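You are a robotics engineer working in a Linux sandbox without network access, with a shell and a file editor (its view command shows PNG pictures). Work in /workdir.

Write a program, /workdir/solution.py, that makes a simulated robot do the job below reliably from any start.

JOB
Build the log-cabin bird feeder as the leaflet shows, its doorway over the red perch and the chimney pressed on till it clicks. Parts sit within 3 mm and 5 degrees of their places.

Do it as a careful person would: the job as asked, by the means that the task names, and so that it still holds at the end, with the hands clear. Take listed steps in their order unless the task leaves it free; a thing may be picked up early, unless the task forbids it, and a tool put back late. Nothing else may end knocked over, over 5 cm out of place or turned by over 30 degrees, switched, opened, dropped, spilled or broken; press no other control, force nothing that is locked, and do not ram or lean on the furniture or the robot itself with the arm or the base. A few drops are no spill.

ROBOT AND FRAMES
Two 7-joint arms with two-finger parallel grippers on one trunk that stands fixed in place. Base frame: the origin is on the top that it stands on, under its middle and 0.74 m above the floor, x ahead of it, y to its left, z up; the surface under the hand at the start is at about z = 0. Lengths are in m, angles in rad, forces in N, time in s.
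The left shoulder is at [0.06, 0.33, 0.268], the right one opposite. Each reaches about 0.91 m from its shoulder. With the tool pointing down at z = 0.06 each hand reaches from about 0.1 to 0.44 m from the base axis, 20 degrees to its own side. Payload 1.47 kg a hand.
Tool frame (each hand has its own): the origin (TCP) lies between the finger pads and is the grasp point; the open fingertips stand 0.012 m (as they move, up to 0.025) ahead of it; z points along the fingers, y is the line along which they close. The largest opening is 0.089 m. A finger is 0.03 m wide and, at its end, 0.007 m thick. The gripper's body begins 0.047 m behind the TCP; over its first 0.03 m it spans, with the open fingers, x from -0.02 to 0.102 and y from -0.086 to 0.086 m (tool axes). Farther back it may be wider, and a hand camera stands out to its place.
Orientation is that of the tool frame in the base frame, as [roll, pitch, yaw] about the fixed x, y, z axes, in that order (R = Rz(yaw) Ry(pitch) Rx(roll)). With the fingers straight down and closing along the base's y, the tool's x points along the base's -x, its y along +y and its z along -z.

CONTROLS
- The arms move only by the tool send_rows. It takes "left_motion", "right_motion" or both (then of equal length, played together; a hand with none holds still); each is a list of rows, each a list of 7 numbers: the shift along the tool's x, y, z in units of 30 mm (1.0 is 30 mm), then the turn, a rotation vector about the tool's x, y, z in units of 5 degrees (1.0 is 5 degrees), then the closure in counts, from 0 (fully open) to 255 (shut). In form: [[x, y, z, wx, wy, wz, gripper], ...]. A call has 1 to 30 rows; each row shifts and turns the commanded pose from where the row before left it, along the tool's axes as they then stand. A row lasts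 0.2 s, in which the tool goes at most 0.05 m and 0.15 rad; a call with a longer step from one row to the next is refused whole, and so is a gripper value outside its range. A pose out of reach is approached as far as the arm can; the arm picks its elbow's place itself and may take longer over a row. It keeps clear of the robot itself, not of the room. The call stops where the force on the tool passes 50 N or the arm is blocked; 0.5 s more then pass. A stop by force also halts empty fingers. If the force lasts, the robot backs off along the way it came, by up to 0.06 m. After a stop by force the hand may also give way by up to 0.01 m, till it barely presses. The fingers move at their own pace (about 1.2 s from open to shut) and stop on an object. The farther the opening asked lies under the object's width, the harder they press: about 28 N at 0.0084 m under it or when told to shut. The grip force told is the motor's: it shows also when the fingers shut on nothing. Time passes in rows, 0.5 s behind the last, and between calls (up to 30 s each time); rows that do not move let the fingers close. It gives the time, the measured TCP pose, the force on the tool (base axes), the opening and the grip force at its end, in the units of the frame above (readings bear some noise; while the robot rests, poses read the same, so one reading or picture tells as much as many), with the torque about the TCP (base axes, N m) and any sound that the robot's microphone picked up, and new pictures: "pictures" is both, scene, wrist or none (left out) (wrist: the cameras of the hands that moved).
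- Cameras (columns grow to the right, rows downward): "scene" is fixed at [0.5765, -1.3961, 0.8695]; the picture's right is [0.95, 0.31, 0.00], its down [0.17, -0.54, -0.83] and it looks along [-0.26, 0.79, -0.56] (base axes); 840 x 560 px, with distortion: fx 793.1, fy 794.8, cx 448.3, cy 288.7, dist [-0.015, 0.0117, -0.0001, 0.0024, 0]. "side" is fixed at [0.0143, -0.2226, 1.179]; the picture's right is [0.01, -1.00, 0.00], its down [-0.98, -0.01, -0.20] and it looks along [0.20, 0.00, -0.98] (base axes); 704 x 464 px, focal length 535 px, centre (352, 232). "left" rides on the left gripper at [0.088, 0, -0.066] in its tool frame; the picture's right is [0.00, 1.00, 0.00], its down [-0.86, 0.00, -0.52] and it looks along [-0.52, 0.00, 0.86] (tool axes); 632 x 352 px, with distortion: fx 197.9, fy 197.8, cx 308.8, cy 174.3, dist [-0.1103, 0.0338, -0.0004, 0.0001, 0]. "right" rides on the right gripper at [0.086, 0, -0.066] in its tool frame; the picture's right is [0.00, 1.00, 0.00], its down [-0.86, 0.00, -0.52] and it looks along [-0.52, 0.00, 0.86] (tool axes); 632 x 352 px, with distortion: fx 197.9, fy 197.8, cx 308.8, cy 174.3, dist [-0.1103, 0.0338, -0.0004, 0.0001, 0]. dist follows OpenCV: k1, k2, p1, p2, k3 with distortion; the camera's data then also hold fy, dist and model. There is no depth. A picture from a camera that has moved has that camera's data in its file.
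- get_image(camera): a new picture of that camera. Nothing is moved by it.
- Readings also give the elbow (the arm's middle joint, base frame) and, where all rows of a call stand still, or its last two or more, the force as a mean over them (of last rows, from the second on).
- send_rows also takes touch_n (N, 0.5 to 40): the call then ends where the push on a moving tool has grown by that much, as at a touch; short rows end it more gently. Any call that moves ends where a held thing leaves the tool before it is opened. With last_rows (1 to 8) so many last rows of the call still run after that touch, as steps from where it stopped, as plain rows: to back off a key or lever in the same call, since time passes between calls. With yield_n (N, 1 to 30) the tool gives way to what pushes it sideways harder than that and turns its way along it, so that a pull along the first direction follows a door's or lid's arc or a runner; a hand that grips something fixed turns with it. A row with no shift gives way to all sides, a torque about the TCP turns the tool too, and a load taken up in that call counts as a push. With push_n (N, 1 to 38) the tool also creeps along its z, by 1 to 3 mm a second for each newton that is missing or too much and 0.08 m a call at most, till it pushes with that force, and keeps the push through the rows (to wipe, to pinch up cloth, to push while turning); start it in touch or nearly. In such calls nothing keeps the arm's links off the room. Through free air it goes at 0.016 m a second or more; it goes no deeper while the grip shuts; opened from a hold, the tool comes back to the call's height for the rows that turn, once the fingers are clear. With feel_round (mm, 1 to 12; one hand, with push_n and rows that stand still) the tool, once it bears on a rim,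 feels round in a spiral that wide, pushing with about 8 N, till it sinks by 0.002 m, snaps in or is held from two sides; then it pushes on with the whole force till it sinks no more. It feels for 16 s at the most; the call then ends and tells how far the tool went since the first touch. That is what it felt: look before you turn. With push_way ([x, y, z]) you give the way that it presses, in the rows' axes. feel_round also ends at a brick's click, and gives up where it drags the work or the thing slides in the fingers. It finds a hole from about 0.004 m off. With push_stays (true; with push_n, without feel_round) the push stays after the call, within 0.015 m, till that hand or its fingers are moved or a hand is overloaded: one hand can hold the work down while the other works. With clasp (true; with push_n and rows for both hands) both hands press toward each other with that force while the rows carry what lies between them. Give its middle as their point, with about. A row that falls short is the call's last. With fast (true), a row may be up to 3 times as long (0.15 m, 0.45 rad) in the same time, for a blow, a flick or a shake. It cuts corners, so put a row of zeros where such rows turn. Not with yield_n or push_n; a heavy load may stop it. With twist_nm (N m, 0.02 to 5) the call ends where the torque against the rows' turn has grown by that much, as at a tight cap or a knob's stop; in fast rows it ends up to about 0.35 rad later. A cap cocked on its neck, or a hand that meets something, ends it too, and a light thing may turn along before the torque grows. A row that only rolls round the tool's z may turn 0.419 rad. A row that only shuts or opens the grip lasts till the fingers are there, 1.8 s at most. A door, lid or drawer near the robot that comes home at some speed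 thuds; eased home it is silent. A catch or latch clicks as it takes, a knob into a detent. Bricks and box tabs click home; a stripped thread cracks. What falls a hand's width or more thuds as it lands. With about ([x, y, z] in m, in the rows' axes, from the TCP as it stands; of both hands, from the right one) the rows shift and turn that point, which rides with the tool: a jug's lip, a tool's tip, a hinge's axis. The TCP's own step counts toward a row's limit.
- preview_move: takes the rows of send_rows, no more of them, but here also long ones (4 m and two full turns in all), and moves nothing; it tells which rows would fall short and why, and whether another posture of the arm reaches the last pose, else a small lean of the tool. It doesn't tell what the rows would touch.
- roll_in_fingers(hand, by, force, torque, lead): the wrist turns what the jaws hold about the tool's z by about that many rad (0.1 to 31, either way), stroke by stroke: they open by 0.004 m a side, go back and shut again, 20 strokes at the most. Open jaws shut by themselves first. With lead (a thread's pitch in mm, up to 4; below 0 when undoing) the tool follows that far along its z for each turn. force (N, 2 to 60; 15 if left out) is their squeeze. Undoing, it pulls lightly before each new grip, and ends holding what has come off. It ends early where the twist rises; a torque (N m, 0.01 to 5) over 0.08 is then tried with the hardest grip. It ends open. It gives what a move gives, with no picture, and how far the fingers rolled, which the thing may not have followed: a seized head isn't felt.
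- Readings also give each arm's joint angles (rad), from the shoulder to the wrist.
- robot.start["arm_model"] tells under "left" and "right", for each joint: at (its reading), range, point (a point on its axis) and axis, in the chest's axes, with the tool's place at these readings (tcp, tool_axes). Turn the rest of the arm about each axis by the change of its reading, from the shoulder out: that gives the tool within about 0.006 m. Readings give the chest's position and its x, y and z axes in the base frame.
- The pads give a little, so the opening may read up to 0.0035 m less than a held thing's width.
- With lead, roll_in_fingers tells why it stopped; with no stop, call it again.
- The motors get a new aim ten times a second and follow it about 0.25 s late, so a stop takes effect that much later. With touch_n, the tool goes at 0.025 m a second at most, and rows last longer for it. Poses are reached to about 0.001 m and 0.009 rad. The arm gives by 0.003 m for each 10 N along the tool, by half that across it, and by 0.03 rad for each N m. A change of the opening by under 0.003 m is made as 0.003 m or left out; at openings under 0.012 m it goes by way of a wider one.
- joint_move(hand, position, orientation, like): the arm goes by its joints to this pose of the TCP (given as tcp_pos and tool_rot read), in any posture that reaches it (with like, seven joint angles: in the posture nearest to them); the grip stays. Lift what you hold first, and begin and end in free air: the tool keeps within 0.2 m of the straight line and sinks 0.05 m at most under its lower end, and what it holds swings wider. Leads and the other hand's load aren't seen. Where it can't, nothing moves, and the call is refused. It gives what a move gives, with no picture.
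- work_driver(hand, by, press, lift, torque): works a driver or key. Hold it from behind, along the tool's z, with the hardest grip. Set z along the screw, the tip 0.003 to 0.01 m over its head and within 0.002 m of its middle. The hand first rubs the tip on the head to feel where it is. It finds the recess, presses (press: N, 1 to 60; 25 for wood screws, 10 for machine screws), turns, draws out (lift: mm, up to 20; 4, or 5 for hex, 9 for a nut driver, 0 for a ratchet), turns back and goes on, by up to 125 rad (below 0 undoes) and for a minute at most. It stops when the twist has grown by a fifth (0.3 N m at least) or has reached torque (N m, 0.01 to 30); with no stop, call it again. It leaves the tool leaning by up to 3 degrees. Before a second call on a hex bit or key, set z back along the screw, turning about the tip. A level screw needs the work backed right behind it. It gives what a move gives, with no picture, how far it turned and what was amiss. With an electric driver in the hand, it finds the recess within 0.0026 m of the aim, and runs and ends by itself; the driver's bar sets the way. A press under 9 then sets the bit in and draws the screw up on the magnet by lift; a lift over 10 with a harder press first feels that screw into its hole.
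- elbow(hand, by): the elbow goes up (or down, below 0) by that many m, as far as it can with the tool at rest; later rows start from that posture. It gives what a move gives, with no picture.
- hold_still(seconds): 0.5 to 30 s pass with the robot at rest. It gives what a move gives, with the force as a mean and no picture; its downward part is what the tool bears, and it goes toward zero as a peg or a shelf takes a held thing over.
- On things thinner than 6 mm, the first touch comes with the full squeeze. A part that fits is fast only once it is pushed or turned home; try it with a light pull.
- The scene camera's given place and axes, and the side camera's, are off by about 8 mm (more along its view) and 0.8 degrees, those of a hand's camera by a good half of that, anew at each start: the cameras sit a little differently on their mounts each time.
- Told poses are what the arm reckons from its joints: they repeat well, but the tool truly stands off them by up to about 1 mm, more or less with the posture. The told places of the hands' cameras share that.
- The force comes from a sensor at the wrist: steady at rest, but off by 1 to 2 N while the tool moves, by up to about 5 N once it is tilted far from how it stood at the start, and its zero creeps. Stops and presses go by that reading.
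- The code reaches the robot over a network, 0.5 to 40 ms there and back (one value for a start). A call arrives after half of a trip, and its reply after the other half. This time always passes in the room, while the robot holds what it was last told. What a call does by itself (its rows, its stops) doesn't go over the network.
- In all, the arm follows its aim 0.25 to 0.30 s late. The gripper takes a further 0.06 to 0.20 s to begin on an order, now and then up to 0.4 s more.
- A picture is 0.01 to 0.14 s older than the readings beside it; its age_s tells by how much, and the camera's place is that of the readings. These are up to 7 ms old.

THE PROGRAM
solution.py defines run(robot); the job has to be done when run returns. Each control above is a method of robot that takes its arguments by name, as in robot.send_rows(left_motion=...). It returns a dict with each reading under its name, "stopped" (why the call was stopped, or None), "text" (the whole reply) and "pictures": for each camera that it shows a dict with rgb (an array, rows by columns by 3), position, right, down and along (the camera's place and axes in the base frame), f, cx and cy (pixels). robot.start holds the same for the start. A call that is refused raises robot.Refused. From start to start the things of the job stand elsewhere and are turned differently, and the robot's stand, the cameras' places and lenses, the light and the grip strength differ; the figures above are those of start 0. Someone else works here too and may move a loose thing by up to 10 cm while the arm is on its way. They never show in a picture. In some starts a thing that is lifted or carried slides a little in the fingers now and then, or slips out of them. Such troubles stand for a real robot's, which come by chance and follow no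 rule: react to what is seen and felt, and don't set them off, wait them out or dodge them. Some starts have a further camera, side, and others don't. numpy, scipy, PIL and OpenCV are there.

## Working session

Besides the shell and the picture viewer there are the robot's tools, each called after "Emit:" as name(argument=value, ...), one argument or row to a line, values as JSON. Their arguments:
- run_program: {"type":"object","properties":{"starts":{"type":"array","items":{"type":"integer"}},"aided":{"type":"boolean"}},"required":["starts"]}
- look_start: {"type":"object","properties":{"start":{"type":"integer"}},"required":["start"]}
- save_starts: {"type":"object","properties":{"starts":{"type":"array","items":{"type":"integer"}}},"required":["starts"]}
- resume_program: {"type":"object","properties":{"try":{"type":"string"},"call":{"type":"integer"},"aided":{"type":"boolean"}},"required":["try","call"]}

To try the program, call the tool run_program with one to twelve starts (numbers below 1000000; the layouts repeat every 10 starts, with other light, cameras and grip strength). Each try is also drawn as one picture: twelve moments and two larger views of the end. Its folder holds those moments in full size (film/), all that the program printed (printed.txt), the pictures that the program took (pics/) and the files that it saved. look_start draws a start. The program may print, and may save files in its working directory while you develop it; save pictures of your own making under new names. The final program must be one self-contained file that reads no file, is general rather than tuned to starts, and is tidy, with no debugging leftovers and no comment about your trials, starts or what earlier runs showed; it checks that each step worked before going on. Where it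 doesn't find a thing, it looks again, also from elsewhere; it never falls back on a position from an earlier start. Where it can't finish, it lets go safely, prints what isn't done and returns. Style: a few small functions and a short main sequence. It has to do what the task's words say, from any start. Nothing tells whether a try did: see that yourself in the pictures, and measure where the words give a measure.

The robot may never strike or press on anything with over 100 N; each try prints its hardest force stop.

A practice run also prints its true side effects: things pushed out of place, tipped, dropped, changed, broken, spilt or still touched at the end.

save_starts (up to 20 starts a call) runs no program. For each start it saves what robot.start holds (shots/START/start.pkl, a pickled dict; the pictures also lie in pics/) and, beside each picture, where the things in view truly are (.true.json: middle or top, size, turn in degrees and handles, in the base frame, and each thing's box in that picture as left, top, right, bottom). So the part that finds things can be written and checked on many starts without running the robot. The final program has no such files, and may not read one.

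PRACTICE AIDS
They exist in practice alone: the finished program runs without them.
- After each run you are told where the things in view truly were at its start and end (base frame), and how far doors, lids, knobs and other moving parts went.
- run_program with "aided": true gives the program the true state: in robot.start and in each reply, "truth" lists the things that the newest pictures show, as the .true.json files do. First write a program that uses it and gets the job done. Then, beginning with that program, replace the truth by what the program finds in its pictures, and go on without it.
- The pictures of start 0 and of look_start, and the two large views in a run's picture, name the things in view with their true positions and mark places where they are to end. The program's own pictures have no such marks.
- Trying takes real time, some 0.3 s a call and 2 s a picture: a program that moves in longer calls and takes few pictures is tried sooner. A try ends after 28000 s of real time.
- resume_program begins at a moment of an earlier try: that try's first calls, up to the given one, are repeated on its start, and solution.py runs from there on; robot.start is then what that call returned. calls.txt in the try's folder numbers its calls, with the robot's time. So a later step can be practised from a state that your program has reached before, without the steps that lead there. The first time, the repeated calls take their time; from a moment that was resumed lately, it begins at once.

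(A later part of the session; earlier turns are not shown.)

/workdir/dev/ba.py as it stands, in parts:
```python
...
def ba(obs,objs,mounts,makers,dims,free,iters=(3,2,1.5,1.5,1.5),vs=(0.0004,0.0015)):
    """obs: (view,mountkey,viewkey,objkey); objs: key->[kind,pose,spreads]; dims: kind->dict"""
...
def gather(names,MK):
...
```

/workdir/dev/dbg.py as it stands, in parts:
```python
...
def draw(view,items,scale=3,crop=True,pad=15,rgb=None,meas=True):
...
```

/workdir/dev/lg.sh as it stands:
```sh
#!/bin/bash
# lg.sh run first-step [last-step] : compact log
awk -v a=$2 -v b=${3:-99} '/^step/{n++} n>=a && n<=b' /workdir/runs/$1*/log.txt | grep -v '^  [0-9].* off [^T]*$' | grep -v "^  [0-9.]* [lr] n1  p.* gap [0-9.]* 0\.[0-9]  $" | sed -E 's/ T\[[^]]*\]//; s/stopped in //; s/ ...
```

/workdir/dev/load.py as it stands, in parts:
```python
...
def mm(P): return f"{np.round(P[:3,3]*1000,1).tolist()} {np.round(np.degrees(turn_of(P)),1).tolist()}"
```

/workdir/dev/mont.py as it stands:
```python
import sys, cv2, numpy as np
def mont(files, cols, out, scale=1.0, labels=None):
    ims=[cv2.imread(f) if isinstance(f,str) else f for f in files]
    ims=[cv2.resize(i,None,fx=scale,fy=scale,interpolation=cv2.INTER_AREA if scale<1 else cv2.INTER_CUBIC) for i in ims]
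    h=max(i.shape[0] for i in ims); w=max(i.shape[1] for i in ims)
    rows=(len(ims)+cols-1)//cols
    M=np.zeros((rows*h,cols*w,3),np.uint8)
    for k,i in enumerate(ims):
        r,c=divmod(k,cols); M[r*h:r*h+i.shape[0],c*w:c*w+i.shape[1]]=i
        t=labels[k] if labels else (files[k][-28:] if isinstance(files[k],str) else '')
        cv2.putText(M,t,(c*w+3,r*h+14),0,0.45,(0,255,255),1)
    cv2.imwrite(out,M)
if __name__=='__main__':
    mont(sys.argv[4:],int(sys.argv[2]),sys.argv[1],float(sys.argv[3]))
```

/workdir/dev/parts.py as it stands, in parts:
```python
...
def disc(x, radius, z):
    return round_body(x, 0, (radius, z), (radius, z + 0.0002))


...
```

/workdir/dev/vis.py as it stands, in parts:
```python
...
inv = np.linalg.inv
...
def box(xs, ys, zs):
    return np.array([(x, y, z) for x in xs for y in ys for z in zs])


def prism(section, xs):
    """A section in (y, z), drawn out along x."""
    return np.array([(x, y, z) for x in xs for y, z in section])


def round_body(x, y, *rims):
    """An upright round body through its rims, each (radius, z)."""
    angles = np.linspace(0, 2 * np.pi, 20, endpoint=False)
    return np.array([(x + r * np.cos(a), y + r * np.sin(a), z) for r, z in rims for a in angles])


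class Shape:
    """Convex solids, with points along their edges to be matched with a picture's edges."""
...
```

```bash
cd /workdir; W=170 dev/lg.sh 015_start29 14 14 | sed 's/\[.head pan.*//' | head -90
```

```text
step gable [0,-70,116] 
 grasp gable(367,-654,0,-1) [ 0.367 -0.654  0.066 -0.023  0.    -0.   ]
look#68  seen [seed cup(376,-586,0,0) gable(368,-653,0,-1) roof(391,-513,0,91)] n=5
  442.0 r n1  p[0.3687,-0.6527,0.0657,-0.023,-0.002,-0.0006] F[0.3,0.7,-0.5] gap 0.02 28.0  
look#69 near gable [-1.6,0.3,0] [0,0,-0.1] [0.7419 62] [366.9,-652.7,0] [0,0,-1.5]
look#70 wide gable [-0.4,-0,-0.3] [-0.1,-0.2,0] [0.9355 62]
 hold gable [-0.2,0,-0] [-0,-0.1,0] [0.9516 62] [304,-329.2,205.7] [0.1,-0.4,0.3]
 floor [3.1,1.2,0] [0,0,0.6] [0.6923 104]
  451.2 r n17 {'touch_n': 4} p[0.3108,-0.3284,0.1961,0.016,-0.006,-0.0036] F[-0.5,0.5,0] gap 0.02 28.4 row 15 TOUCH' 
  452.2 r n4 {'touch_n': 6} p[0.3105,-0.328,0.1961,0.017,-0.006,-0.0036] F[-0.4,0.7,0.2] gap 0.02 28.3 row 2 TOUCH' 
 nudge [1.2,0,0]  0.0144
  454.2 r n5 {'touch_n': 4} p[0.3115,-0.3285,0.1962,0.016,-0.006,-0.0036] F[-0.4,0.5,0.2] gap 0.02 27.7 row 3 TOUCH' 
  455.2 r n4 {'touch_n': 6} p[0.3118,-0.3285,0.1962,0.016,-0.006,-0.0036] F[-0.4,0.4,0.2] gap 0.02 27.7 row 2 TOUCH' 
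 nudge [-1.2,0,0]  0.0145
  457.3 r n5 {'touch_n': 4} p[0.3094,-0.3287,0.1962,0.017,-0.006,-0.0036] F[0.2,0.4,-0.5] gap 0.02 28.1 row 3 TOUCH' 
  458.3 r n4 {'touch_n': 6} p[0.3093,-0.3285,0.1962,0.019,-0.004,-0.0036] F[-0.6,0.5,0.1] gap 0.02 27.7 row 2 TOUCH' 
 nudge [0.6,1,0]  0.0145
  460.4 r n5 {'touch_n': 4} p[0.3113,-0.3269,0.1959,0.019,-0.004,-0.0036] F[-0.7,0.1,0.1] gap 0.02 28.2 row 3 TOUCH' 
  461.4 r n4 {'touch_n': 6} p[0.3115,-0.3269,0.1959,0.019,-0.004,-0.0036] F[-0.2,0.1,0.1] gap 0.02 27.5 row 2 TOUCH' 
 nudge [-0.6,-1,0]  0.0142
  463.4 r n5 {'touch_n': 4} p[0.3098,-0.3286,0.196,0.019,-0.004,-0.0036] F[-0.2,0.2,-0.3] gap 0.02 28.3 row 3 TOUCH' 
  464.4 r n4 {'touch_n': 6} p[0.3101,-0.3286,0.1959,0.019,-0.006,-0.0036] F[0,0.3,0] gap 0.02 28.1 row 2 TOUCH' 
 nudge [-0.6,1,0]  0.0142
  466.4 r n5 {'touch_n': 4} p[0.31,-0.3272,0.1959,0.017,-0,0.0056] F[-0.3,0.6,-0.3] gap 0.02 27.6 row 3 TOUCH' 
  467.4 r n4 {'touch_n': 6} p[0.3102,-0.3272,0.1959,0.017,0,0.0036] F[0,0.1,0] gap 0.02 28.5 row 2 TOUCH' 
 nudge [0.6,-1,0]  0.0142
  469.4 r n5 {'touch_n': 4} p[0.3113,-0.3292,0.1956,0.017,-0,0.0056] F[-0.3,0.7,0.1] gap 0.02 28.2 row 3 TOUCH' 
  470.5 r n4 {'touch_n': 6} p[0.3113,-0.3291,0.1956,0.017,0,0.0036] F[0.2,0.5,0] gap 0.02 27.9 row 2 TOUCH' 
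 nudge [2.2,0,0]  0.0139
  472.5 r n5 {'touch_n': 4} p[0.3122,-0.3285,0.1957,0.017,-0,0.0056] F[0,0.6,-0.4] gap 0.02 27.6 row 3 TOUCH' 
  473.5 r n4 {'touch_n': 6} p[0.3124,-0.3285,0.1957,0.017,-0,0.0056] F[-0.4,0.3,0.2] gap 0.02 27.9 row 2 TOUCH' 
 nudge [-2.2,0,0]  0.0140
  475.6 r n5 {'touch_n': 4} p[0.3087,-0.3283,0.1959,0.017,-0.003,-0.0036] F[-0.5,0.5,0.4] gap 0.02 27.9 row 3 TOUCH' 
  476.6 r n4 {'touch_n': 6} p[0.3085,-0.328,0.1959,0.017,-0.003,-0.0036] F[-0.2,0.4,0] gap 0.02 27.7 row 2 TOUCH' 
 nudge [1.1,1.9,0]  0.0142
  478.6 r n5 {'touch_n': 4} p[0.3114,-0.3259,0.1956,0.019,-0.003,-0.0036] F[-0.7,0.4,0] gap 0.02 28.0 row 3 TOUCH' 
  479.6 r n4 {'touch_n': 6} p[0.3117,-0.326,0.1957,0.017,-0.003,-0.0036] F[-0.6,0.6,0] gap 0.02 28.3 row 2 TOUCH' 
 nudge [-1.1,-1.9,0]  0.0140
  481.6 r n5 {'touch_n': 4} p[0.3096,-0.3303,0.1956,0.017,-0.003,-0.0036] F[-0.3,0.4,0] gap 0.02 27.8 row 3 TOUCH' 
  482.6 r n4 {'touch_n': 6} p[0.3097,-0.3302,0.1956,0.017,-0.003,-0.0036] F[-0.2,0.5,0.1] gap 0.02 28.1 row 2 TOUCH' 
 nudge [-1.1,1.9,0]  0.0139
  484.7 r n5 {'touch_n': 4} p[0.3091,-0.3263,0.1955,0.017,-0.003,-0.0036] F[-0.3,0.6,0.3] gap 0.02 27.3 row 3 TOUCH' 
  485.7 r n4 {'touch_n': 6} p[0.3094,-0.3264,0.1955,0.017,-0.003,-0.0036] F[-0.6,0.3,0.2] gap 0.02 27.5 row 2 TOUCH' 
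 nudge [1.1,-1.9,0]  0.0138
  487.7 r n5 {'touch_n': 4} p[0.3115,-0.33,0.1953,0.017,-0.003,-0.0036] F[-0.5,0.5,0] gap 0.02 27.9 row 3 TOUCH' 
  488.7 r n4 {'touch_n': 6} p[0.3119,-0.33,0.1953,0.017,-0.003,-0.0036] F[0.1,0.6,-0.1] gap 0.02 27.8 row 2 TOUCH' 
 miss 0.0136
look#71look#72 wide gable [0.4,-0.1,-0.6] [0,-1.9,0.3] [0.9355 62]
 hold gable [-0.1,0,0.1] [0,-0.3,0.2] [0.8095 63] [307.6,-328.4,206.3] [-0.2,-0.3,1]
 floor [0.6,0.3,0] [0,0,-0.5] [0.8495 93]
  494.4 r n16 {'touch_n': 4} p[0.3107,-0.3279,0.1955,0.002,-0.01,-0.0004] F[-0.5,0.5,0.7] gap 0.02 28.3 row 15 TOUCH' 
  495.5 r n4 {'touch_n': 6} p[0.3104,-0.3277,0.1953,0,-0.005,-0.0016] F[0.3,0.3,0] gap 0.02 28.2 row 2 TOUCH' 
 nudge [1.2,0,0]  0.0137
  497.5 r n5 {'touch_n': 4} p[0.3115,-0.328,0.1956,-0,-0.005,-0.0016] F[0.1,0.3,0] gap 0.02 28.1 row 3 TOUCH' 
  498.5 r n4 {'touch_n': 6} p[0.3116,-0.3279,0.1956,0,-0.005,-0.0016] F[-0.1,-0.1,-0.1] gap 0.02 28.2 row 2 TOUCH' 
 nudge [-1.2,0,0]  0.0140
  500.6 r n5 {'touch_n': 4} p[0.3091,-0.3281,0.1953,0.004,-0.007,0.0006] F[0,0.3,0.2] gap 0.02 27.8 row 3 TOUCH' 
  501.6 r n4 {'touch_n': 6} p[0.3093,-0.328,0.1953,0.004,-0.009,0.0006] F[-0.2,0.2,0.2] gap 0.02 27.7 row 2 TOUCH' 
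 nudge [0.6,1,0]  0.0137
  503.6 r n5 {'touch_n': 4} p[0.3105,-0.3265,0.1952,0.005,-0.009,-0.0004] F[-0.2,0.8,0.2] gap 0.02 27.9 row 3 TOUCH' 
  504.6 r n4 {'touch_n': 6} p[0.3109,-0.3265,0.1952,0.003,-0.009,-0.0004] F[-0.2,0.4,0] gap 0.02 28.1 row 2 TOUCH' 
 nudge [-0.6,-1,0]  0.0136
  506.7 r n5 {'touch_n': 4} p[0.3096,-0.3284,0.1954,0.003,-0.007,-0.0004] F[-0.4,0.5,0.4] gap 0.02 27.6 row 3 TOUCH' 
  507.7 r n4 {'touch_n': 6} p[0.3098,-0.3288,0.1953,0.003,-0.007,-0.0004] F[-0.5,0.3,0.2] gap 0.02 28.1 row 2 TOUCH' 
 nudge [-0.6,1,0]  0.0137
  509.8 r n5 {'touch_n': 4} p[0.3101,-0.3267,0.195,0.005,-0.009,-0.0006] F[-0.3,0.4,0.1] gap 0.02 28.1 row 3 TOUCH' 
  510.9 r n4 {'touch_n': 6} p[0.3099,-0.3267,0.195,0.005,-0.009,-0.0006] F[0.1,0.5,0.1] gap 0.02 27.8 row 3 TOUCH' 
 nudge [0.6,-1,0]  0.0134
  513.0 r n5 {'touch_n': 4} p[0.3112,-0.3288,0.1951,0.005,-0.009,0.0004] F[-0.4,0.4,0.2] gap 0.02 28.3 row 3 TOUCH' 
  514.0 r n4 {'touch_n': 6} p[0.3113,-0.3288,0.1951,0.005,-0.009,0.0004] F[0.1,0.5,0] gap 0.02 27.8 row 2 TOUCH' 
 nudge [2.2,0,0]  0.0135
  516.0 r n5 {'touch_n': 4} p[0.3126,-0.3283,0.1952,0.005,-0.009,0.0004] F[0.2,0.6,-0.1] gap 0.02 28.2 row 3 TOUCH' 
  517.0 r n4 {'touch_n': 6} p[0.3127,-0.3284,0.1952,0.005,-0.009,0.0004] F[-0.4,0.5,-0.2] gap 0.02 27.9 row 2 TOUCH' 
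 nudge [-2.2,0,0]  0.0136
  519.1 r n5 {'touch_n': 4} p[0.3079,-0.328,0.1945,0.003,-0.009,-0.0006] F[0.2,0.4,-0.9] gap 0.02 27.9 row 3 TOUCH' 
  520.1 r n4 {'touch_n': 6} p[0.3078,-0.3284,0.1938,0.003,-0.009,-0.0006] F[-0.2,-0.4,-0.4] gap 0.02 28.5 row 2 TOUCH' 
 nudge [1.1,1.9,0]  0.0122
  522.1 r n4 {'touch_n': 4} p[0.312,-0.3263,0.195,0.005,-0.008,0.0004] F[-0.8,-0.1,1] gap 0.02 28.2 row 3 TOUCH' 
  523.1 r n4 {'touch_n': 6} p[0.3119,-0.3261,0.195,0.004,-0.007,-0.0006] F[-0.2,0.5,0.3] gap 0.02 28.0 row 3 TOUCH' 
 nudge [-1.1,-1.9,0]  0.0134
  525.1 r n5 {'touch_n': 4} p[0.3091,-0.3301,0.1948,0.005,-0.009,-0.0006] F[-0.3,0.7,-0.2] gap 0.02 27.8 row 3 TOUCH' 
  526.1 r n4 {'touch_n': 6} p[0.3093,-0.33,0.1948,0.005,-0.009,-0.0006] F[0.1,0.1,0.3] gap 0.02 28.8 row 2 TOUCH' 
 nudge [-1.1,1.9,0]  0.0132
  528.2 r n5 {'touch_n': 4} p[0.3093,-0.3262,0.1948,0.004,-0.009,-0.0006] F[-0.2,0.5,0.6] gap 0.02 27.5 row 3 TOUCH' 
  529.2 r n4 {'touch_n': 6} p[0.3096,-0.3262,0.1948,0.004,-0.009,-0.0006] F[0,0.3,0.3] gap 0.02 27.1 row 2 TOUCH' 
 nudge [1.1,-1.9,0]  0.0132
  531.3 r n5 {'touch_n': 4} p[0.3113,-0.3295,0.1947,0.005,-0.008,0.0006] F[-0.1,0.3,0.7] gap 0.02 28.2 row 3 TOUCH' 
  532.3 r n4 {'touch_n': 6} p[0.3116,-0.3295,0.1946,0.003,-0.007,0.0004] F[-0.3,0.2,0.2] gap 0.02 27.9 row 2 TOUCH' 
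 miss 0.0130
look#73look#74 wide gable [0.4,-0.1,1.5] [-0,-0.9,-0] [0.9524 63]
```

```bash
cd /workdir; W=170 dev/lg.sh 015_start28 12 12 | sed 's/\[.head pan.*//' | head -50
```

```text
step long log [50,0,96] [0,0,90]
 grasp long log(333,119,0,174) [ 0.371  0.115  0.03  -0.104  0.2    0.   ]
look#59  seen [long log(334,120,0,174) chimney(493,190,0,0)] n=5
  388.4 l n1  p[0.3718,0.1166,0.0303,-0.108,0.203,-0.0016] F[0,-0.5,-0.3] gap 0.0243 27.0  
look#60 near long log [-1,0.5,0] [0,0,0.3] [0.9610 77] [332.8,120.6,0] [0,0,-6.1]
look#61 wide long log [-0.1,-0.3,0.4]  [0.8701 77]
 hold long log [-0.2,-0.3,0] [0,-0.1,-0] [0.8701 77] [354.1,-260.8,152.9] [0.1,-0,-90.6]
 floor [0.8,-1,0] [0,0,-0.6] [0.7721 136]
  396.4 l n10 {'touch_n': 4} p[0.3544,-0.3024,0.1611,-1.592,0.202,0.0004] F[-0.5,-0.4,0.8] gap 0.0243 27.3 row 4 TOUCH' 
  397.5 l n8 {'touch_n': 6} p[0.3545,-0.3022,0.1611,-1.592,0.202,0.0016] F[-0.7,-0.1,1] gap 0.0243 26.7 row 3 TOUCH' 
 nudge [1.2,0,0]  0.0349
  399.7 l n9 {'touch_n': 4} p[0.3553,-0.302,0.1604,-1.592,0.201,0.0004] F[-1,-0.1,-0.3] gap 0.0243 27.0 row 3 TOUCH' 
  400.8 l n8 {'touch_n': 6} p[0.3553,-0.3019,0.1602,-1.592,0.202,0.0004] F[-0.7,-0.2,-0.1] gap 0.0243 26.7 row 3 TOUCH' 
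 nudge [-1.2,0,0]  0.0340
  402.9 l n9 {'touch_n': 4} p[0.3536,-0.3017,0.1598,-1.592,0.202,0.0016] F[-0.3,0.1,0] gap 0.0243 27.3 row 3 TOUCH' 
  403.9 l n8 {'touch_n': 6} p[0.3539,-0.3014,0.1587,-1.59,0.201,0.0016] F[0.4,0.9,-1.8] gap 0.0243 26.6 row 3 TOUCH' 
  404.9 l n8 {'touch_n': 6} p[0.3529,-0.3019,0.1597,-1.592,0.202,0.0016] F[-0.7,-0.1,0.2] gap 0.0243 26.6 row 2 TOUCH' 
 nudge [0.6,1,0]  0.0335
  407.6 l n9 {'touch_n': 4} p[0.3546,-0.301,0.1469,-1.59,0.2,0.0004] F[-0.7,-0.7,1.3] gap 0.0243 27.0 row 6 TOUCH' 
  408.6 l n5 {'touch_n': 6} p[0.3546,-0.301,0.1469,-1.59,0.2,0.0004] F[-0.7,-0.5,0.7] gap 0.0243 27.1 row 3 TOUCH' 
 nudge [-0.6,-1,0]  0.0207
  410.7 l n6 {'touch_n': 4} p[0.3538,-0.3036,0.1485,-1.59,0.199,0.0016] F[-0.8,1.1,0.6] gap 0.0243 26.5 row 3 TOUCH' 
  411.6 l n6 {'touch_n': 6} p[0.3544,-0.3034,0.1461,-1.59,0.202,0.0004] F[-0.4,1.3,-0.7] gap 0.0243 26.7 row 2 TOUCH' 
  412.8 l n5 {'touch_n': 6} p[0.3541,-0.303,0.1428,-1.59,0.2,0.0004] F[-0.3,0,-5] gap 0.0243 26.3 row 3 TOUCH' 
  414.5 l n5 {'touch_n': 8} p[0.354,-0.3034,0.1337,-1.588,0.204,-0.0056] F[-1.1,2.1,-0.1] gap 0.0243 26.8 row 5 TOUCH' 
  415.7 l n3 {'touch_n': 8} p[0.354,-0.3034,0.1337,-1.59,0.206,-0.0056] F[-0.8,0.5,0.1] gap 0.0243 26.8 row 3 TOUCH' 
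 nudge [-0.6,1,0]  0.0075
  417.8 l n3 {'touch_n': 4} p[0.3538,-0.3019,0.1326,-1.59,0.204,-0.0016] F[-1,0.1,1.1] gap 0.0243 27.0 row 3 TOUCH' 
  419.0 l n3 {'touch_n': 6} p[0.3539,-0.3019,0.1325,-1.59,0.204,-0.0016] F[-1,0.2,0.7] gap 0.0243 27.4 row 3 TOUCH' 
 nudge [0.6,-1,0]  0.0063
  421.0 l n3 {'touch_n': 4} p[0.3555,-0.3019,0.1328,-1.59,0.196,-0.0006] F[1.3,-2.1,-3.9] gap 0.0243 26.8 row 2 TOUCH' 
  422.0 l n3 {'touch_n': 6} p[0.3549,-0.302,0.1328,-1.59,0.197,-0.0016] F[-0.4,-0.4,-5] gap 0.0243 26.9 row 2 TOUCH' 
 nudge [2.2,0,0]  0.0066
  424.3 l n4 {'touch_n': 4} p[0.3557,-0.3022,0.1316,-1.592,0.201,-0.0016] F[-1.8,-0.5,0.3] gap 0.0243 26.9 row 4 TOUCH' 
  425.4 l n2 {'touch_n': 6} p[0.3557,-0.3022,0.1315,-1.592,0.201,-0.0016] F[-1.5,-0.6,0.2] gap 0.0243 26.2 row 2 TOUCH' 
 nudge [-2.2,0,0]  0.0053
  427.5 l n3 {'touch_n': 4} p[0.3546,-0.3017,0.1319,-1.59,0.199,0.0016] F[1.8,0.3,0.6] gap 0.0243 26.9 row 3 TOUCH' 
  428.6 l n2 {'touch_n': 6} p[0.3546,-0.3016,0.1318,-1.59,0.199,0.0016] F[2.1,0.3,0.6] gap 0.0243 27.0 row 2 TOUCH' 
 nudge [1.1,1.9,0]  0.0056
  430.9 l n3 {'touch_n': 4} p[0.355,-0.301,0.1272,-1.592,0.204,-0.0036] F[-0.5,-3.9,-0.1] gap 0.0243 26.6 row 3 TOUCH' 
 seated [-0.7,0.5,0.9] [-0.1,-0.2,-0.1]
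look#62 check long log [1.2,-0.3,0] [0,0,0.3] [0.7951 122]
```

```bash
cd /workdir/dev; cat show.py load.py; python3 show.py 015_start29 2 1.5 70 72 74 66
```

```text
import sys
from load import *
r=Run(sys.argv[1]); ns=[int(a) for a in sys.argv[4:]]
mont([r.files[n] for n in ns],int(sys.argv[2]),'/workdir/v/a.png',float(sys.argv[3]),[str(n) for n in ns])
from dbg import *
from job import *
import pickle,glob,json
KINDS={k.name:k for k in LOOSE_KINDS+(FLOOR,)}
class Run:
    def __init__(s,name):
        s.d=glob.glob(f'/workdir/runs/{name}*')[0]; s.E=pickle.load(open(s.d+'/events.pkl','rb'))
        s.looks=[e[1] for e in s.E if e[0]=='look']
        s.files=[f for f in sorted(glob.glob(s.d+'/pics/*.png'),key=lambda f:int(f.split('/')[-1].split('_')[0])) if '/000_' not in f]
        s.files=s.files[-len(s.looks):]
        s.mount={e[1]:e[2] for e in s.E if e[0]=='mount'}; s.floor={e[1]:e[3] for e in s.E if e[0]=='mount'}
    def pic(s,n):
        p=json.load(open(s.files[n][:-3]+'json')); p['rgb']=cv2.imread(s.files[n])[:,:,::-1]; return p
    def view(s,n,parts=True):
        L=s.looks[n]
        b=[(hiding_hand(round(L['gap'],3)),L['pose'],0.003)]+([(KINDS[k].shape,P,0.002) for k,P in L['parts']] if parts else [])
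        return View(s.pic(n),s.mount.get(L['side'],np.eye(4)),b)
    def ev(s,tag): return [e[1:] for e in s.E if e[0]==tag]
def mm(P): return f"{np.round(P[:3,3]*1000,1).tolist()} {np.round(np.degrees(turn_of(P)),1).tolist()}"
```

View /workdir/v/a.png

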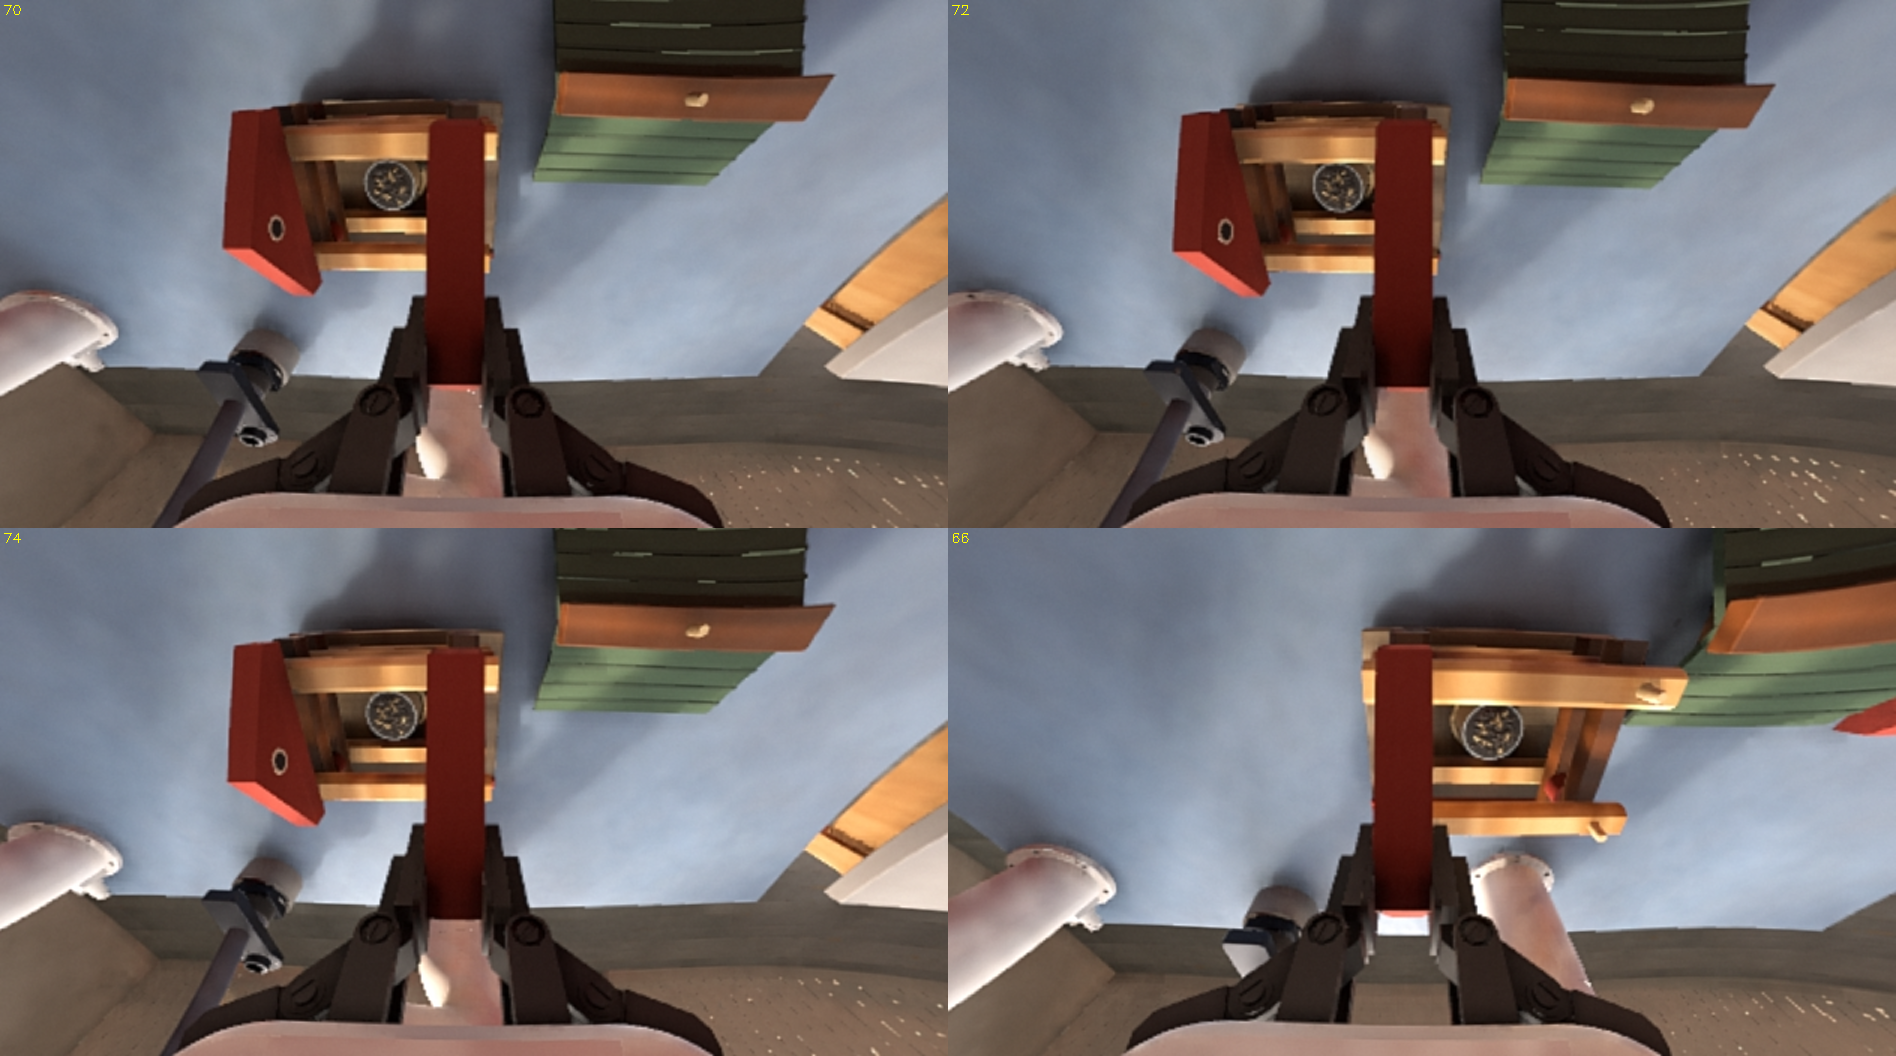

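```bash
cd /workdir; head -c 900 shots/0/*left*.true.json 2>/dev/null || ls shots/0 pics | head -20; echo; cat dev/st.py; cd dev; python3 st.py near,wide,floor,seated,check 015
```

```text
pics:

shots/0:
pics
start.pkl

import sys,collections
from load import *
tags=sys.argv[1].split(','); R=[Run(d.split('/')[-1]) for p in sys.argv[2:] for d in sorted(glob.glob(f'/workdir/runs/{p}*'))]
for tag in tags:
    A=collections.defaultdict(list)
    for r in R:
        k=None
        for e in r.E:
            if e[0]=='step': k=e[2][0]
            if e[0]==tag:
                P=[x for x in e[2] if isinstance(x,np.ndarray)][0]; s=[x for x in e[2] if isinstance(x,tuple) and len(x)==2]
                A[k].append([*P[:3,3]*1000,*np.degrees(turn_of(P)),s[0][0] if s else 0])
    for k,a in A.items():
        a=np.array(a); print(f'{tag:6} {k:10} n{len(a):3} mean',a[:,:6].mean(0).round(1),'sd',a[:,:6].std(0).round(1),'max',np.abs(a[:,:6]).max(0).round(1),'sup',a[:,6].min().round(2),np.median(a[:,6]).round(2))
near   seed cup   n 10 mean [-0.8 -0.4  0.   0.   0.  -0. ] sd [0.8 0.6 0.  0.  0.  0. ] max [2.8 1.  0.  0.  0.  0. ] sup 0.52 0.69
near   long log   n 48 mean [-0.1 -0.5  0.   0.   0.  -0.1] sd [0.4 0.5 0.  0.  0.  0.2] max [1.  1.4 0.  0.  0.  0.5] sup 0.83 0.98
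near   short log  n 37 mean [-0.3 -0.2  0.   0.   0.  -0.1] sd [0.5 0.5 0.  0.  0.  0.2] max [1.  1.5 0.  0.  0.  0.6] sup 0.58 0.86
near   door block n 18 mean [ 0.4 -0.6  0.   0.   0.  -0. ] sd [0.8 0.5 0.  0.  0.  0. ] max [1.4 1.5 0.  0.  0.  0. ] sup 0.9 1.0
near   gable      n 16 mean [-0.9 -0.1  0.   0.   0.  -0. ] sd [0.4 0.3 0.  0.  0.  0.2] max [1.6 0.5 0.  0.  0.  0.5] sup 0.69 0.78
near   roof       n  8 mean [ 0.2 -0.4  0.   0.   0.   0. ] sd [0.2 0.7 0.  0.  0.  0.1] max [0.6 1.4 0.  0.  0.  0.2] sup 0.41 0.53
near   chimney    n  8 mean [ 0.8 -0.3  0.   0.   0.  -0. ] sd [0.7 0.5 0.  0.  0.  0. ] max [2.1 0.8 0.  0.  0.  0. ] sup 0.48 0.61
wide   seed cup   n 10 mean [-1.2 -0.1 -0.2  0.  -0.5 -0. ] sd [0.9 0.2 0.9 0.2 0.5 0. ] max [2.9 0.5 1.7 0.5 1.4 0. ] sup 0.7 0.87
wide   long log   n 46 mean [ 0.1 -0.1  0.  -0.  -0.2  0. ] sd [0.4 0.3 0.6 0.3 0.5 0.1] max [1.2 0.7 2.1 0.5 2.5 0.2] sup 0.8 0.92
wide   short log  n 36 mean [-0.3 -0.  -0.5  0.   0.  -0.1] sd [0.3 0.3 0.3 0.4 0.5 0.2] max [1.5 0.6 1.1 1.  2.5 0.9] sup 0.78 0.89
wide   door block n 18 mean [-1.2  0.1 -0.6  0.   0.7 -0. ] sd [0.6 0.2 0.4 0.1 0.3 0. ] max [2.4 0.4 1.3 0.3 1.2 0. ] sup 0.84 1.0
wide   gable      n 18 mean [ 0.3 -0.  -1.3 -0.  -0.9 -0. ] sd [1.1 0.1 1.3 0.1 0.9 0.2] max [4.3 0.3 5.2 0.2 2.8 0.3] sup 0.7 0.95
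wide   roof       n  8 mean [-0.9  0.   2.4 -0.1 -0.1  0. ] sd [0.8 0.5 0.3 0.3 0.1 0.1] max [2.8 0.7 2.9 0.5 0.2 0.2] sup 0.65 0.77
wide   chimney    n  8 mean [ 0.1 -0.   2.   0.   2.7 -0. ] sd [1.  0.4 0.9 0.3 0.6 0. ] max [1.6 0.7 3.4 0.5 3.4 0. ] sup 0.63 0.67
floor  seed cup   n 10 mean [-0.2 -0.1  0.   0.   0.   0.1] sd [0.5 0.6 0.  0.  0.  0.2] max [0.8 1.  0.  0.  0.  0.5] sup 0.73 0.8
floor  long log   n 46 mean [-0.  -0.1  0.   0.   0.  -0.1] sd [0.6 0.5 0.  0.  0.  0.3] max [1.4 1.3 0.  0.  0.  0.8] sup 0.55 0.76
floor  short log  n 36 mean [0.2 0.1 0.  0.  0.  0.1] sd [0.7 0.6 0.  0.  0.  0.4] max [1.9 1.4 0.  0.  0.  0.8] sup 0.6 0.71
floor  door block n 18 mean [-0.4 -0.3  0.   0.   0.  -0.1] sd [0.6 0.5 0.  0.  0.  0.2] max [1.6 1.4 0.  0.  0.  0.6] sup 0.7 0.76
floor  gable      n 18 mean [0.5 0.6 0.  0.  0.  0.1] sd [1.8 1.  0.  0.  0.  0.5] max [3.7 2.9 0.  0.  0.  1.2] sup 0.49 0.71
floor  roof       n  8 mean [-0. -0.  0.  0.  0. -0.] sd [0. 0. 0. 0. 0. 0.] max [0. 0. 0. 0. 0. 0.] sup 0.0 0.0
floor  chimney    n  8 mean [-1.2  0.5  0.   0.   0.  -0.2] sd [0.7 0.9 0.  0.  0.  0.4] max [2.2 2.3 0.  0.  0.  0.8] sup 0.68 0.73
seated seed cup   n 10 mean [ 0.2 -0.2  0.  -0.1 -0.1 -0. ] sd [0.7 0.6 0.7 0.1 0.1 0.1] max [1.8 1.2 1.5 0.3 0.3 0.3] sup 0.0 0.0
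seated long log   n 46 mean [ 0.2  0.3  0.   0.  -0.1  0. ] sd [0.4 0.5 0.5 0.1 0.1 0.1] max [1.2 1.1 1.9 0.3 0.6 0.3] sup 0.0 0.0
seated short log  n 36 mean [ 0.1 -0.2 -0.4  0.  -0.  -0. ] sd [0.7 0.4 0.3 0.2 0.1 0.2] max [1.8 0.9 1.  0.4 0.3 0.4] sup 0.0 0.0
seated door block n 18 mean [ 0.2 -0.3  0.  -0.1 -0.  -0. ] sd [0.6 0.5 0.3 0.2 0.1 0.1] max [1.2 1.2 0.6 0.4 0.2 0.3] sup 0.0 0.0
seated gable      n 16 mean [-0.1 -0.4 -0.9 -0.  -0.1 -0. ] sd [0.8 0.7 0.7 0.1 0.2 0.1] max [1.8 2.9 2.6 0.3 0.4 0.3] sup 0.0 0.0
seated roof       n  8 mean [-0.1  0.5  0.7  0.  -0.  -0. ] sd [0.4 0.5 0.9 0.2 0.2 0.1] max [0.7 1.7 2.2 0.5 0.4 0.2] sup 0.0 0.0
seated chimney    n  8 mean [ 0.7  0.   1.4 -0.  -0.1  0.1] sd [0.5 0.3 0.7 0.1 0.1 0.2] max [1.4 0.5 2.9 0.2 0.2 0.3] sup 0.0 0.0
check  seed cup   n 10 mean [ 1.5 -0.1  0.   0.   0.  -0. ] sd [1.5 0.8 0.  0.  0.  0. ] max [3.3 1.3 0.  0.  0.  0. ] sup 0.55 0.74
check  long log   n 46 mean [-0.9 -0.1  0.   0.   0.  -0.1] sd [0.7 0.9 0.  0.  0.  0.4] max [2.6 2.9 0.  0.  0.  1.2] sup 0.48 0.78
check  short log  n 36 mean [ 0.8  0.1  0.   0.   0.  -0.1] sd [0.9 0.4 0.  0.  0.  0.2] max [3.4 1.  0.  0.  0.  0.4] sup 0.64 0.86
check  door block n 18 mean [ 0.3 -0.2  0.   0.   0.  -0. ] sd [0.6 0.4 0.  0.  0.  0. ] max [1.4 0.9 0.  0.  0.  0. ] sup 0.7 0.88
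check  gable      n 16 mean [ 1.1 -0.3  0.   0.   0.  -0.2] sd [1.  0.8 0.  0.  0.  0.2] max [2.6 3.1 0.  0.  0.  0.7] sup 0.86 0.92
check  roof       n  8 mean [-0.2 -0.   0.   0.   0.   0. ] sd [0.9 0.9 0.  0.  0.  0.4] max [1.7 1.7 0.  0.  0.  0.7] sup 0.84 0.85
check  chimney    n  8 mean [0.2 0.2 0.  0.  0.  0. ] sd [0.5 0.4 0.  0.  0.  0. ] max [1.  0.7 0.  0.  0.  0. ] sup 0.59 0.71
```

```bash
cd /workdir; ls shots/0/pics; head -c 700 shots/0/pics/*side.true.json; echo; cat dev/ba.py; cat dev/dbg.py
```

```text
000_left.json
000_left.png
000_left.true.json
000_right.json
000_right.png
000_right.true.json
000_scene.json
000_scene.png
000_scene.true.json
000_side.json
000_side.png
000_side.true.json
{"time_s": 0.0, "things": [{"name": "long log", "centre": [0.25, -0.108, 0.01], "size": [0.19, 0.024, 0.02], "yaw": 5.0, "tilt": 0, "foot_top_z": [0.0, 0.02], "box": [294, 190, 311, 275]}, {"name": "long log", "centre": [0.273, -0.049, 0.01], "size": [0.19, 0.024, 0.02], "yaw": -2.0, "tilt": 0, "foot_top_z": [0.0, 0.02], "box": [268, 180, 285, 265]}, {"name": "long log", "centre": [0.251, 0.007, 0.01], "size": [0.19, 0.024, 0.02], "yaw": -2.0, "tilt": 0, "foot_top_z": [0.0, 0.02], "box": [243, 189, 260, 275]}, {"name": "long log", "centre": [0.273, 0.059, 0.01], "size": [0.19, 0.024, 0.02], "yaw": 6.0, "tilt": 0, "foot_top_z": [0.0, 0.02], "box": [220, 180, 236, 265]}, {"name": "long log", "
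from load import *
from scipy.spatial import cKDTree
def ba(obs,objs,mounts,makers,dims,free,iters=(3,2,1.5,1.5,1.5),vs=(0.0004,0.0015)):
    """obs: (view,mountkey,viewkey,objkey); objs: key->[kind,pose,spreads]; dims: kind->dict"""
    idx={};pri=[]
    def add(k,sp): idx[k]=np.arange(len(pri),len(pri)+len(sp)); pri.extend(sp)
    for m in mounts: add(('m',m),[0.01]*3+[0.02]*3)
    for k in {o[2] for o in obs}: add(('v',k),[vs[0]]*3+[vs[1]]*3)
    for k,o in objs.items(): add(('o',k),[max(s,1e-7) for s in o[2]])
    for k in makers: add(('d',k),[0.004]*len(free[k]))
    pri=np.array(pri); x=np.zeros(len(pri))
    F=lambda a:frame(a[:3],a[3:])
    for reach in iters:
        D={k:{**dims[k],**{n:dims[k][n]+x[i] for n,i in zip(free[k],idx['d',k])}} for k in makers}
        S={k:makers[k](**D[k]) for k in makers}; dP={}
        for k in makers:
            dP[k]=[]
            for n in free[k]:
                Q=makers[k](**{**D[k],n:D[k][n]+1e-6}); d=Q.points[cKDTree(Q.points).query(S[k].points)[1]]-S[k].points
                d[norm(d,axis=1)>5e-6]=0; dP[k].append(d/1e-6)
        trees={k:cKDTree(S[k].points) for k in S}
        H=np.diag(pri**-2.); g=x/pri**2; st={}
        for v,mk,vk,ok in obs:
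            k,P0,_=objs[ok]; I=np.concatenate([idx['m',mk],idx['v',vk],idx['o',ok]]); y=x[I]
            cam=lambda y:v.told@mounts[mk]@F(y[:6])@F(y[6:12]); pose=lambda y:P0@F(y[12:])
            v.pose=cam(y); m=match_edges(v,S[k],pose(y),reach)
            if len(m[0])<5: continue
            r=edge_misses(v,m,pose(y)); J=[(edge_misses(v,m,pose(y+1e-6*e),cam(y+1e-6*e))-r)/1e-6 for e in np.eye(18)]
            j=trees[k].query(m[0])[1]
            J+=[(edge_misses(v,(m[0]+1e-6*d[j],)+m[1:],pose(y))-r)/1e-6 for d in dP[k]]
            J=np.array(J).T; I=np.concatenate([I,idx['d',k]]); w=m[3]/(1+(r/(reach/3))**2)
            H[np.ix_(I,I)]+=J.T@(w[:,None]*J); g[I]+=J.T@(w*r)
            st.setdefault(k,[]).append(np.mean((abs(r)<0.5)&(m[3]>.02)))
        x-=np.linalg.solve(H,g)
    D={k:{**dims[k],**{n:dims[k][n]+x[i] for n,i in zip(free[k],idx['d',k])}} for k in makers}
    for k in makers: print(k,round(np.mean(st[k]),2),{n:round(float(D[k][n])*1000,2) for n in free[k]})
    for v,mk,vk,ok in obs: v.pose=v.told@mounts[mk]@F(x[idx['m',mk]])@F(x[idx['v',vk]])
    return D,{m:mounts[m]@F(x[idx['m',m]]) for m in mounts},{k:[o[0],o[1]@F(x[idx['o',k]]),o[2]] for k,o in objs.items()}
def floor(x0,x1,hy,t,p0,p1,py,ph,pr,pz,tr,top,ro,ri,rz,sx,sy):
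    pegs=[round_body(x,y,(pr,t),(pr,pz),(tr,top)) for x in (-sx,sx) for y in (-sy,sy)]
    return Shape(box((x0,x1),(-hy,hy),(0,t)),box((p0,p1),(-py,py),(t,ph)),*pegs,round_body(0,0,(ro,t),(ro,rz)),round_body(0,0,(ri,rz),(ri,rz+.0002)),spacing=0.006)
def log(L,w,tw,sz,hx,hr,h):
    sec=[(s*y,z) for s in (-1,1) for y,z in ((tw,0),(w,h-sz),(w,sz),(tw,h))]
    return Shape(prism(sec,(-L,L)),disc(-hx,hr,h),disc(hx,hr,h))
def block(r,h,hr): return Shape(round_body(0,0,(r,0),(r,h)),disc(0,hr,h))
def cup(r,r0,h,ri,hi): return Shape(round_body(0,0,(r0,0),(r,h)),disc(0,ri,hi))
MK={'floor':floor,'long log':log,'short log':log,'door block':block,'seed cup':cup}
DM={'floor':dict(x0=-.1,x1=.075,hy=.11,t=.015,p0=-.1,p1=-.09,py=.11,ph=.025,pr=.004,pz=.13,tr=.0022,top=.134,ro=.0316,ri=.0268,rz=.02,sx=.05,sy=.07),
 'long log':dict(L=.095,w=.0117,tw=.0075,sz=.015,hx=.07,hr=.0045,h=.02),'short log':dict(L=.075,w=.0117,tw=.0075,sz=.015,hx=.05,hr=.0045,h=.02),
 'door block':dict(r=.014,h=.02,hr=.0045),'seed cup':dict(r=.025,r0=.025,h=.04,ri=.0238,hi=.04)}
TB=(0.01,0.01,0,0,0,0.05)
def gather(names,MK):
    obs=[];objs={};mounts={}
    for name in names:
        r=Run(name)
        for s in r.mount: mounts[name,s]=r.mount[s]
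        objs[name,'f']=['floor',r.floor['left'],TB]
        for n,L in enumerate(r.looks[:15]):
            if L['pose'][2,3]<0.2: obs.append((r.view(n,False),(name,L['side']),(name,n),(name,'f')))
        for n,a in r.ev('near'):
            if a[0] not in MK: continue
            k=a[0]; P=a[-1]; sp=TB if KINDS[k].period else TB[:5]+(0,); s=r.looks[n]['side']
            objs[name,n]=[k,P,sp]; obs.append((r.view(n),(name,s),(name,n),(name,n)))
            if n+1<len(r.looks) and r.looks[n+1]['gap']>KINDS[k].width-0.004:
                v=r.view(n+1,False); v.told=obs[-1][0].told; v.blockers=obs[-1][0].blockers[:1]; obs.append((v,(name,s),(name,n),(name,n)))
            v=r.view(n-1); objs[name,n-1]=[k,fit([v],KINDS[k].shape,P,sp,sweep=2),sp]; obs.append((v,(name,s),(name,n-1),(name,n-1)))
    return obs,objs,mounts
if __name__=='__main__':
    obs,objs,mounts=gather(['012_start0','013_start1','013_start3','013_start6'],MK)
    FR={k:[n for n in DM[k] if n not in ('h',)] for k in DM}
    D,M,O=ba(obs,objs,mounts,MK,DM,FR,iters=(3,3,2,2,1.5,1.5,1.5))
    for m in M: print(m,mm(inv(mounts[m])@M[m]))
    print([mm(o[1]) for o in O.values() if o[0]=='floor'])
    out=[]
    for k in MK:
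        c=[o for o in obs if O[o[3]][0]==k and o[1][0]=='013_start3']
        for v,_,_,ok in (c[3:4] if k=='floor' else c[1:2]):
            im=draw(v,[(MK[k](**D[k]),O[ok][1])],3 if k=='floor' else 4,pad=8); out.append(im)
    Hh=max(i.shape[0] for i in out); cv2.imwrite('../v/a.png',np.hstack([np.pad(i,((0,Hh-i.shape[0]),(0,4),(0,0))) for i in out]))
from vis import *
from scipy.optimize import least_squares
from mont import mont
np.set_printoptions(precision=4,suppress=True,linewidth=200)
def draw(view,items,scale=3,crop=True,pad=15,rgb=None,meas=True):
    im=cv2.resize(np.clip(view.rgb if rgb is None else rgb,0,255).astype(np.uint8)[:,:,::-1],None,fx=scale,fy=scale,interpolation=cv2.INTER_CUBIC); allp=[]
    for shape,pose in items:
        m=match_edges(view,shape,pose,2.0)
        if not len(m[0]): continue
        px=view.project(apply(pose,m[0])); allp.append(px); e=edge_misses(view,m,pose)
        for p,w,ee in zip(px,m[3],e):
            c=(0,255,0) if (abs(ee)<1 and w>0.02) else (255,0,255)
            cv2.circle(im,tuple(np.rint(((p+.5)*scale-.5)*16).astype(int)),14,c,-1,cv2.LINE_AA,4)
    if crop and allp:
        a=np.vstack(allp); lo=np.maximum((a.min(0)-pad)*scale,0).astype(int); hi=((a.max(0)+pad)*scale).astype(int)
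        im=im[lo[1]:hi[1],lo[0]:hi[0]]
    return im

def score(views,shape,pose):
    tot=0;W=0
    for v in views:
        ch=shape.visible_edges(apply(inv(pose),v.pose[:3,3])); ch=ch[v.shows(apply(pose,shape.points[ch]))]
        if not len(ch): continue
        px=v.project(apply(pose,shape.points[ch])); ah=(v.project(apply(pose,shape.points[ch]+0.01*shape.along[ch]))-px)*100
        l=norm(ah,axis=1)+1e-9; n=ah[:,::-1]*(1,-1)/l[:,None]
        side=n[:,::-1]*(1,-1)
        a=v.colours(px+0.75*n); b=v.colours(px-0.75*n); c=v.colours(px)
        tot+=(norm(a-b,axis=1)/150)@l; W+=l.sum()
    return tot,W
def tune(make,par,data,keys,step=0.0005,n=5):
    for k in keys:
        vals=par[k]+step*np.arange(-n,n+1); sc=[]
        for x in vals:
            S=make(**{**par,k:x}); r=np.array([score(V,S,P) for V,P in data]).sum(0); sc.append(r[0]/r[1])
        sc=np.array(sc); i=int(sc.argmax()); x=vals[i]
        if 0<i<2*n: x+=step*0.5*(sc[i-1]-sc[i+1])/(sc[i-1]-2*sc[i]+sc[i+1])
        par[k]=x
    print({k:round(float(par[k])*1000,1) for k in keys},round(sc.max(),4))
```

```bash
cd /workdir/dev; cat > ba2.py <<'EOF'
from ba import *
def gable(L,e,ap,w):
    o=((-L,0),(L,0),(-L,e),(L,e),(0,ap))
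    return Shape(np.array([(x,y,z) for x,z in o for y in (-w,w)]))
def roof(ey,ez,iy,ap,L,rl,rw,rb,rt,sr,st):
    panels=[prism([(s*ey,ez),(s*iy,0),(0,ap),(0,ap-0.005)],(-L,L)) for s in (-1,1)]
    return Shape(*panels,box((-rl,rl),(-rw,rw),(rb,rt)),round_body(0,0,(sr,rt),(sr,st)))
def chim(r,h,R,H,hr): return Shape(round_body(0,0,(r,0),(r,h)),round_body(0,0,(R,h),(R,H)),disc(0,hr,H))
MK2={'floor':floor,'gable':gable,'roof':roof,'chimney':chim,'seed cup':cup}
DM2={'floor':dict(x0=-.1,x1=.074,hy=.1092,t=.0143,p0=-.0992,p1=-.0896,py=.1097,ph=.0251,pr=.0041,pz=.1255,tr=.0024,top=.1344,ro=.0314,ri=.027,rz=.0207,sx=.05,sy=.07),
 'gable':dict(L=.075,e=.021,ap=.07,w=.01),'roof':dict(ey=.0922,ez=.0045,iy=.0895,ap=.065,L=.105,rl=.105,rw=.015,rb=.055,rt=.08,sr=.0045,st=.095),
 'chimney':dict(r=.014,h=.035,R=.017,H=.04,hr=.009),'seed cup':dict(r=.0242,r0=.0245,h=.04,ri=.022,hi=.04)}
if __name__=='__main__':
    names=[f'015_start{s}' for s in (20,21,22,23,24,27,28,29)]
    obs,objs,mounts=gather(names,MK2)
    FR={k:[n for n in DM2[k]] for k in DM2}; FR['floor']=['t']
    D,M,O=ba(obs,objs,mounts,MK2,DM2,FR,iters=(3,3,3,2,2,1.5,1.5,1.5))
    for m in M: print(m,mm(inv(mounts[m])@M[m]))
    out=[]
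    for k in list(MK2)[1:]:
        c=[o for o in obs if O[o[3]][0]==k and o[1][0]==names[0]]; row=[]
        for v,_,_,ok in c[:3:2]:
            im=draw(v,[(MK2[k](**D[k]),O[ok][1])],3,pad=8); f=480/max(im.shape[:2]); im=cv2.resize(im,None,fx=f,fy=f)
            row.append(np.pad(im,((0,484-im.shape[0]),(0,484-im.shape[1]),(0,0))))
        out.append(np.vstack(row))
    cv2.imwrite('../v/a.png',np.hstack(out))
EOF
time python3 ba2.py
```

```text
floor 0.62 {'t': 14.22}
gable 0.84 {'L': 74.37, 'e': 20.55, 'ap': 69.8, 'w': 9.82}
roof 0.74 {'ey': 91.79, 'ez': 7.47, 'iy': 89.5, 'ap': 67.96, 'L': 104.52, 'rl': 104.38, 'rw': 15.39, 'rb': 55.0, 'rt': 79.53, 'sr': 4.02, 'st': 94.33}
chimney 0.83 {'r': 13.81, 'h': 34.32, 'R': 17.07, 'H': 40.15, 'hr': 9.85}
seed cup 0.59 {'r': 23.27, 'r0': 23.63, 'h': 40.91, 'ri': 22.25, 'hi': 41.57}
('015_start20', 'left') [-0.3, -0.2, 0.3] [-0.0, 0.0, 0.0]
('015_start20', 'right') [-0.3, -0.1, 0.0] [-0.0, 0.1, 0.1]
('015_start21', 'left') [-0.1, -0.1, 0.0] [0.0, -0.0, -0.0]
('015_start21', 'right') [0.1, 0.2, -0.0] [-0.0, -0.0, -0.1]
('015_start22', 'left') [0.3, 0.4, 0.2] [0.0, -0.1, 0.0]
('015_start22', 'right') [-0.2, 0.0, -0.1] [-0.0, 0.0, -0.1]
('015_start23', 'left') [0.4, 0.1, 0.1] [0.0, -0.1, 0.0]
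('015_start23', 'right') [-0.2, -0.2, 0.1] [-0.0, 0.1, 0.1]
('015_start24', 'left') [-0.3, -0.1, 0.1] [0.0, 0.1, -0.1]
('015_start24', 'right') [0.5, -0.0, -0.0] [-0.0, -0.1, -0.0]
('015_start27', 'left') [-0.2, 0.1, 0.1] [-0.0, 0.0, 0.1]
('015_start27', 'right') [0.1, -0.4, -0.0] [-0.0, 0.0, 0.2]
('015_start28', 'left') [-0.3, -0.1, 0.2] [-0.0, 0.0, 0.0]
('015_start28', 'right') [0.1, -0.2, 0.2] [-0.0, 0.0, 0.1]
('015_start29', 'left') [-0.2, 0.0, -0.4] [-0.0, 0.0, -0.0]
('015_start29', 'right') [0.4, -0.6, 0.3] [-0.1, -0.1, 0.1]
real	0m18.010s
user	0m16.714s
sys	0m0.733s
```

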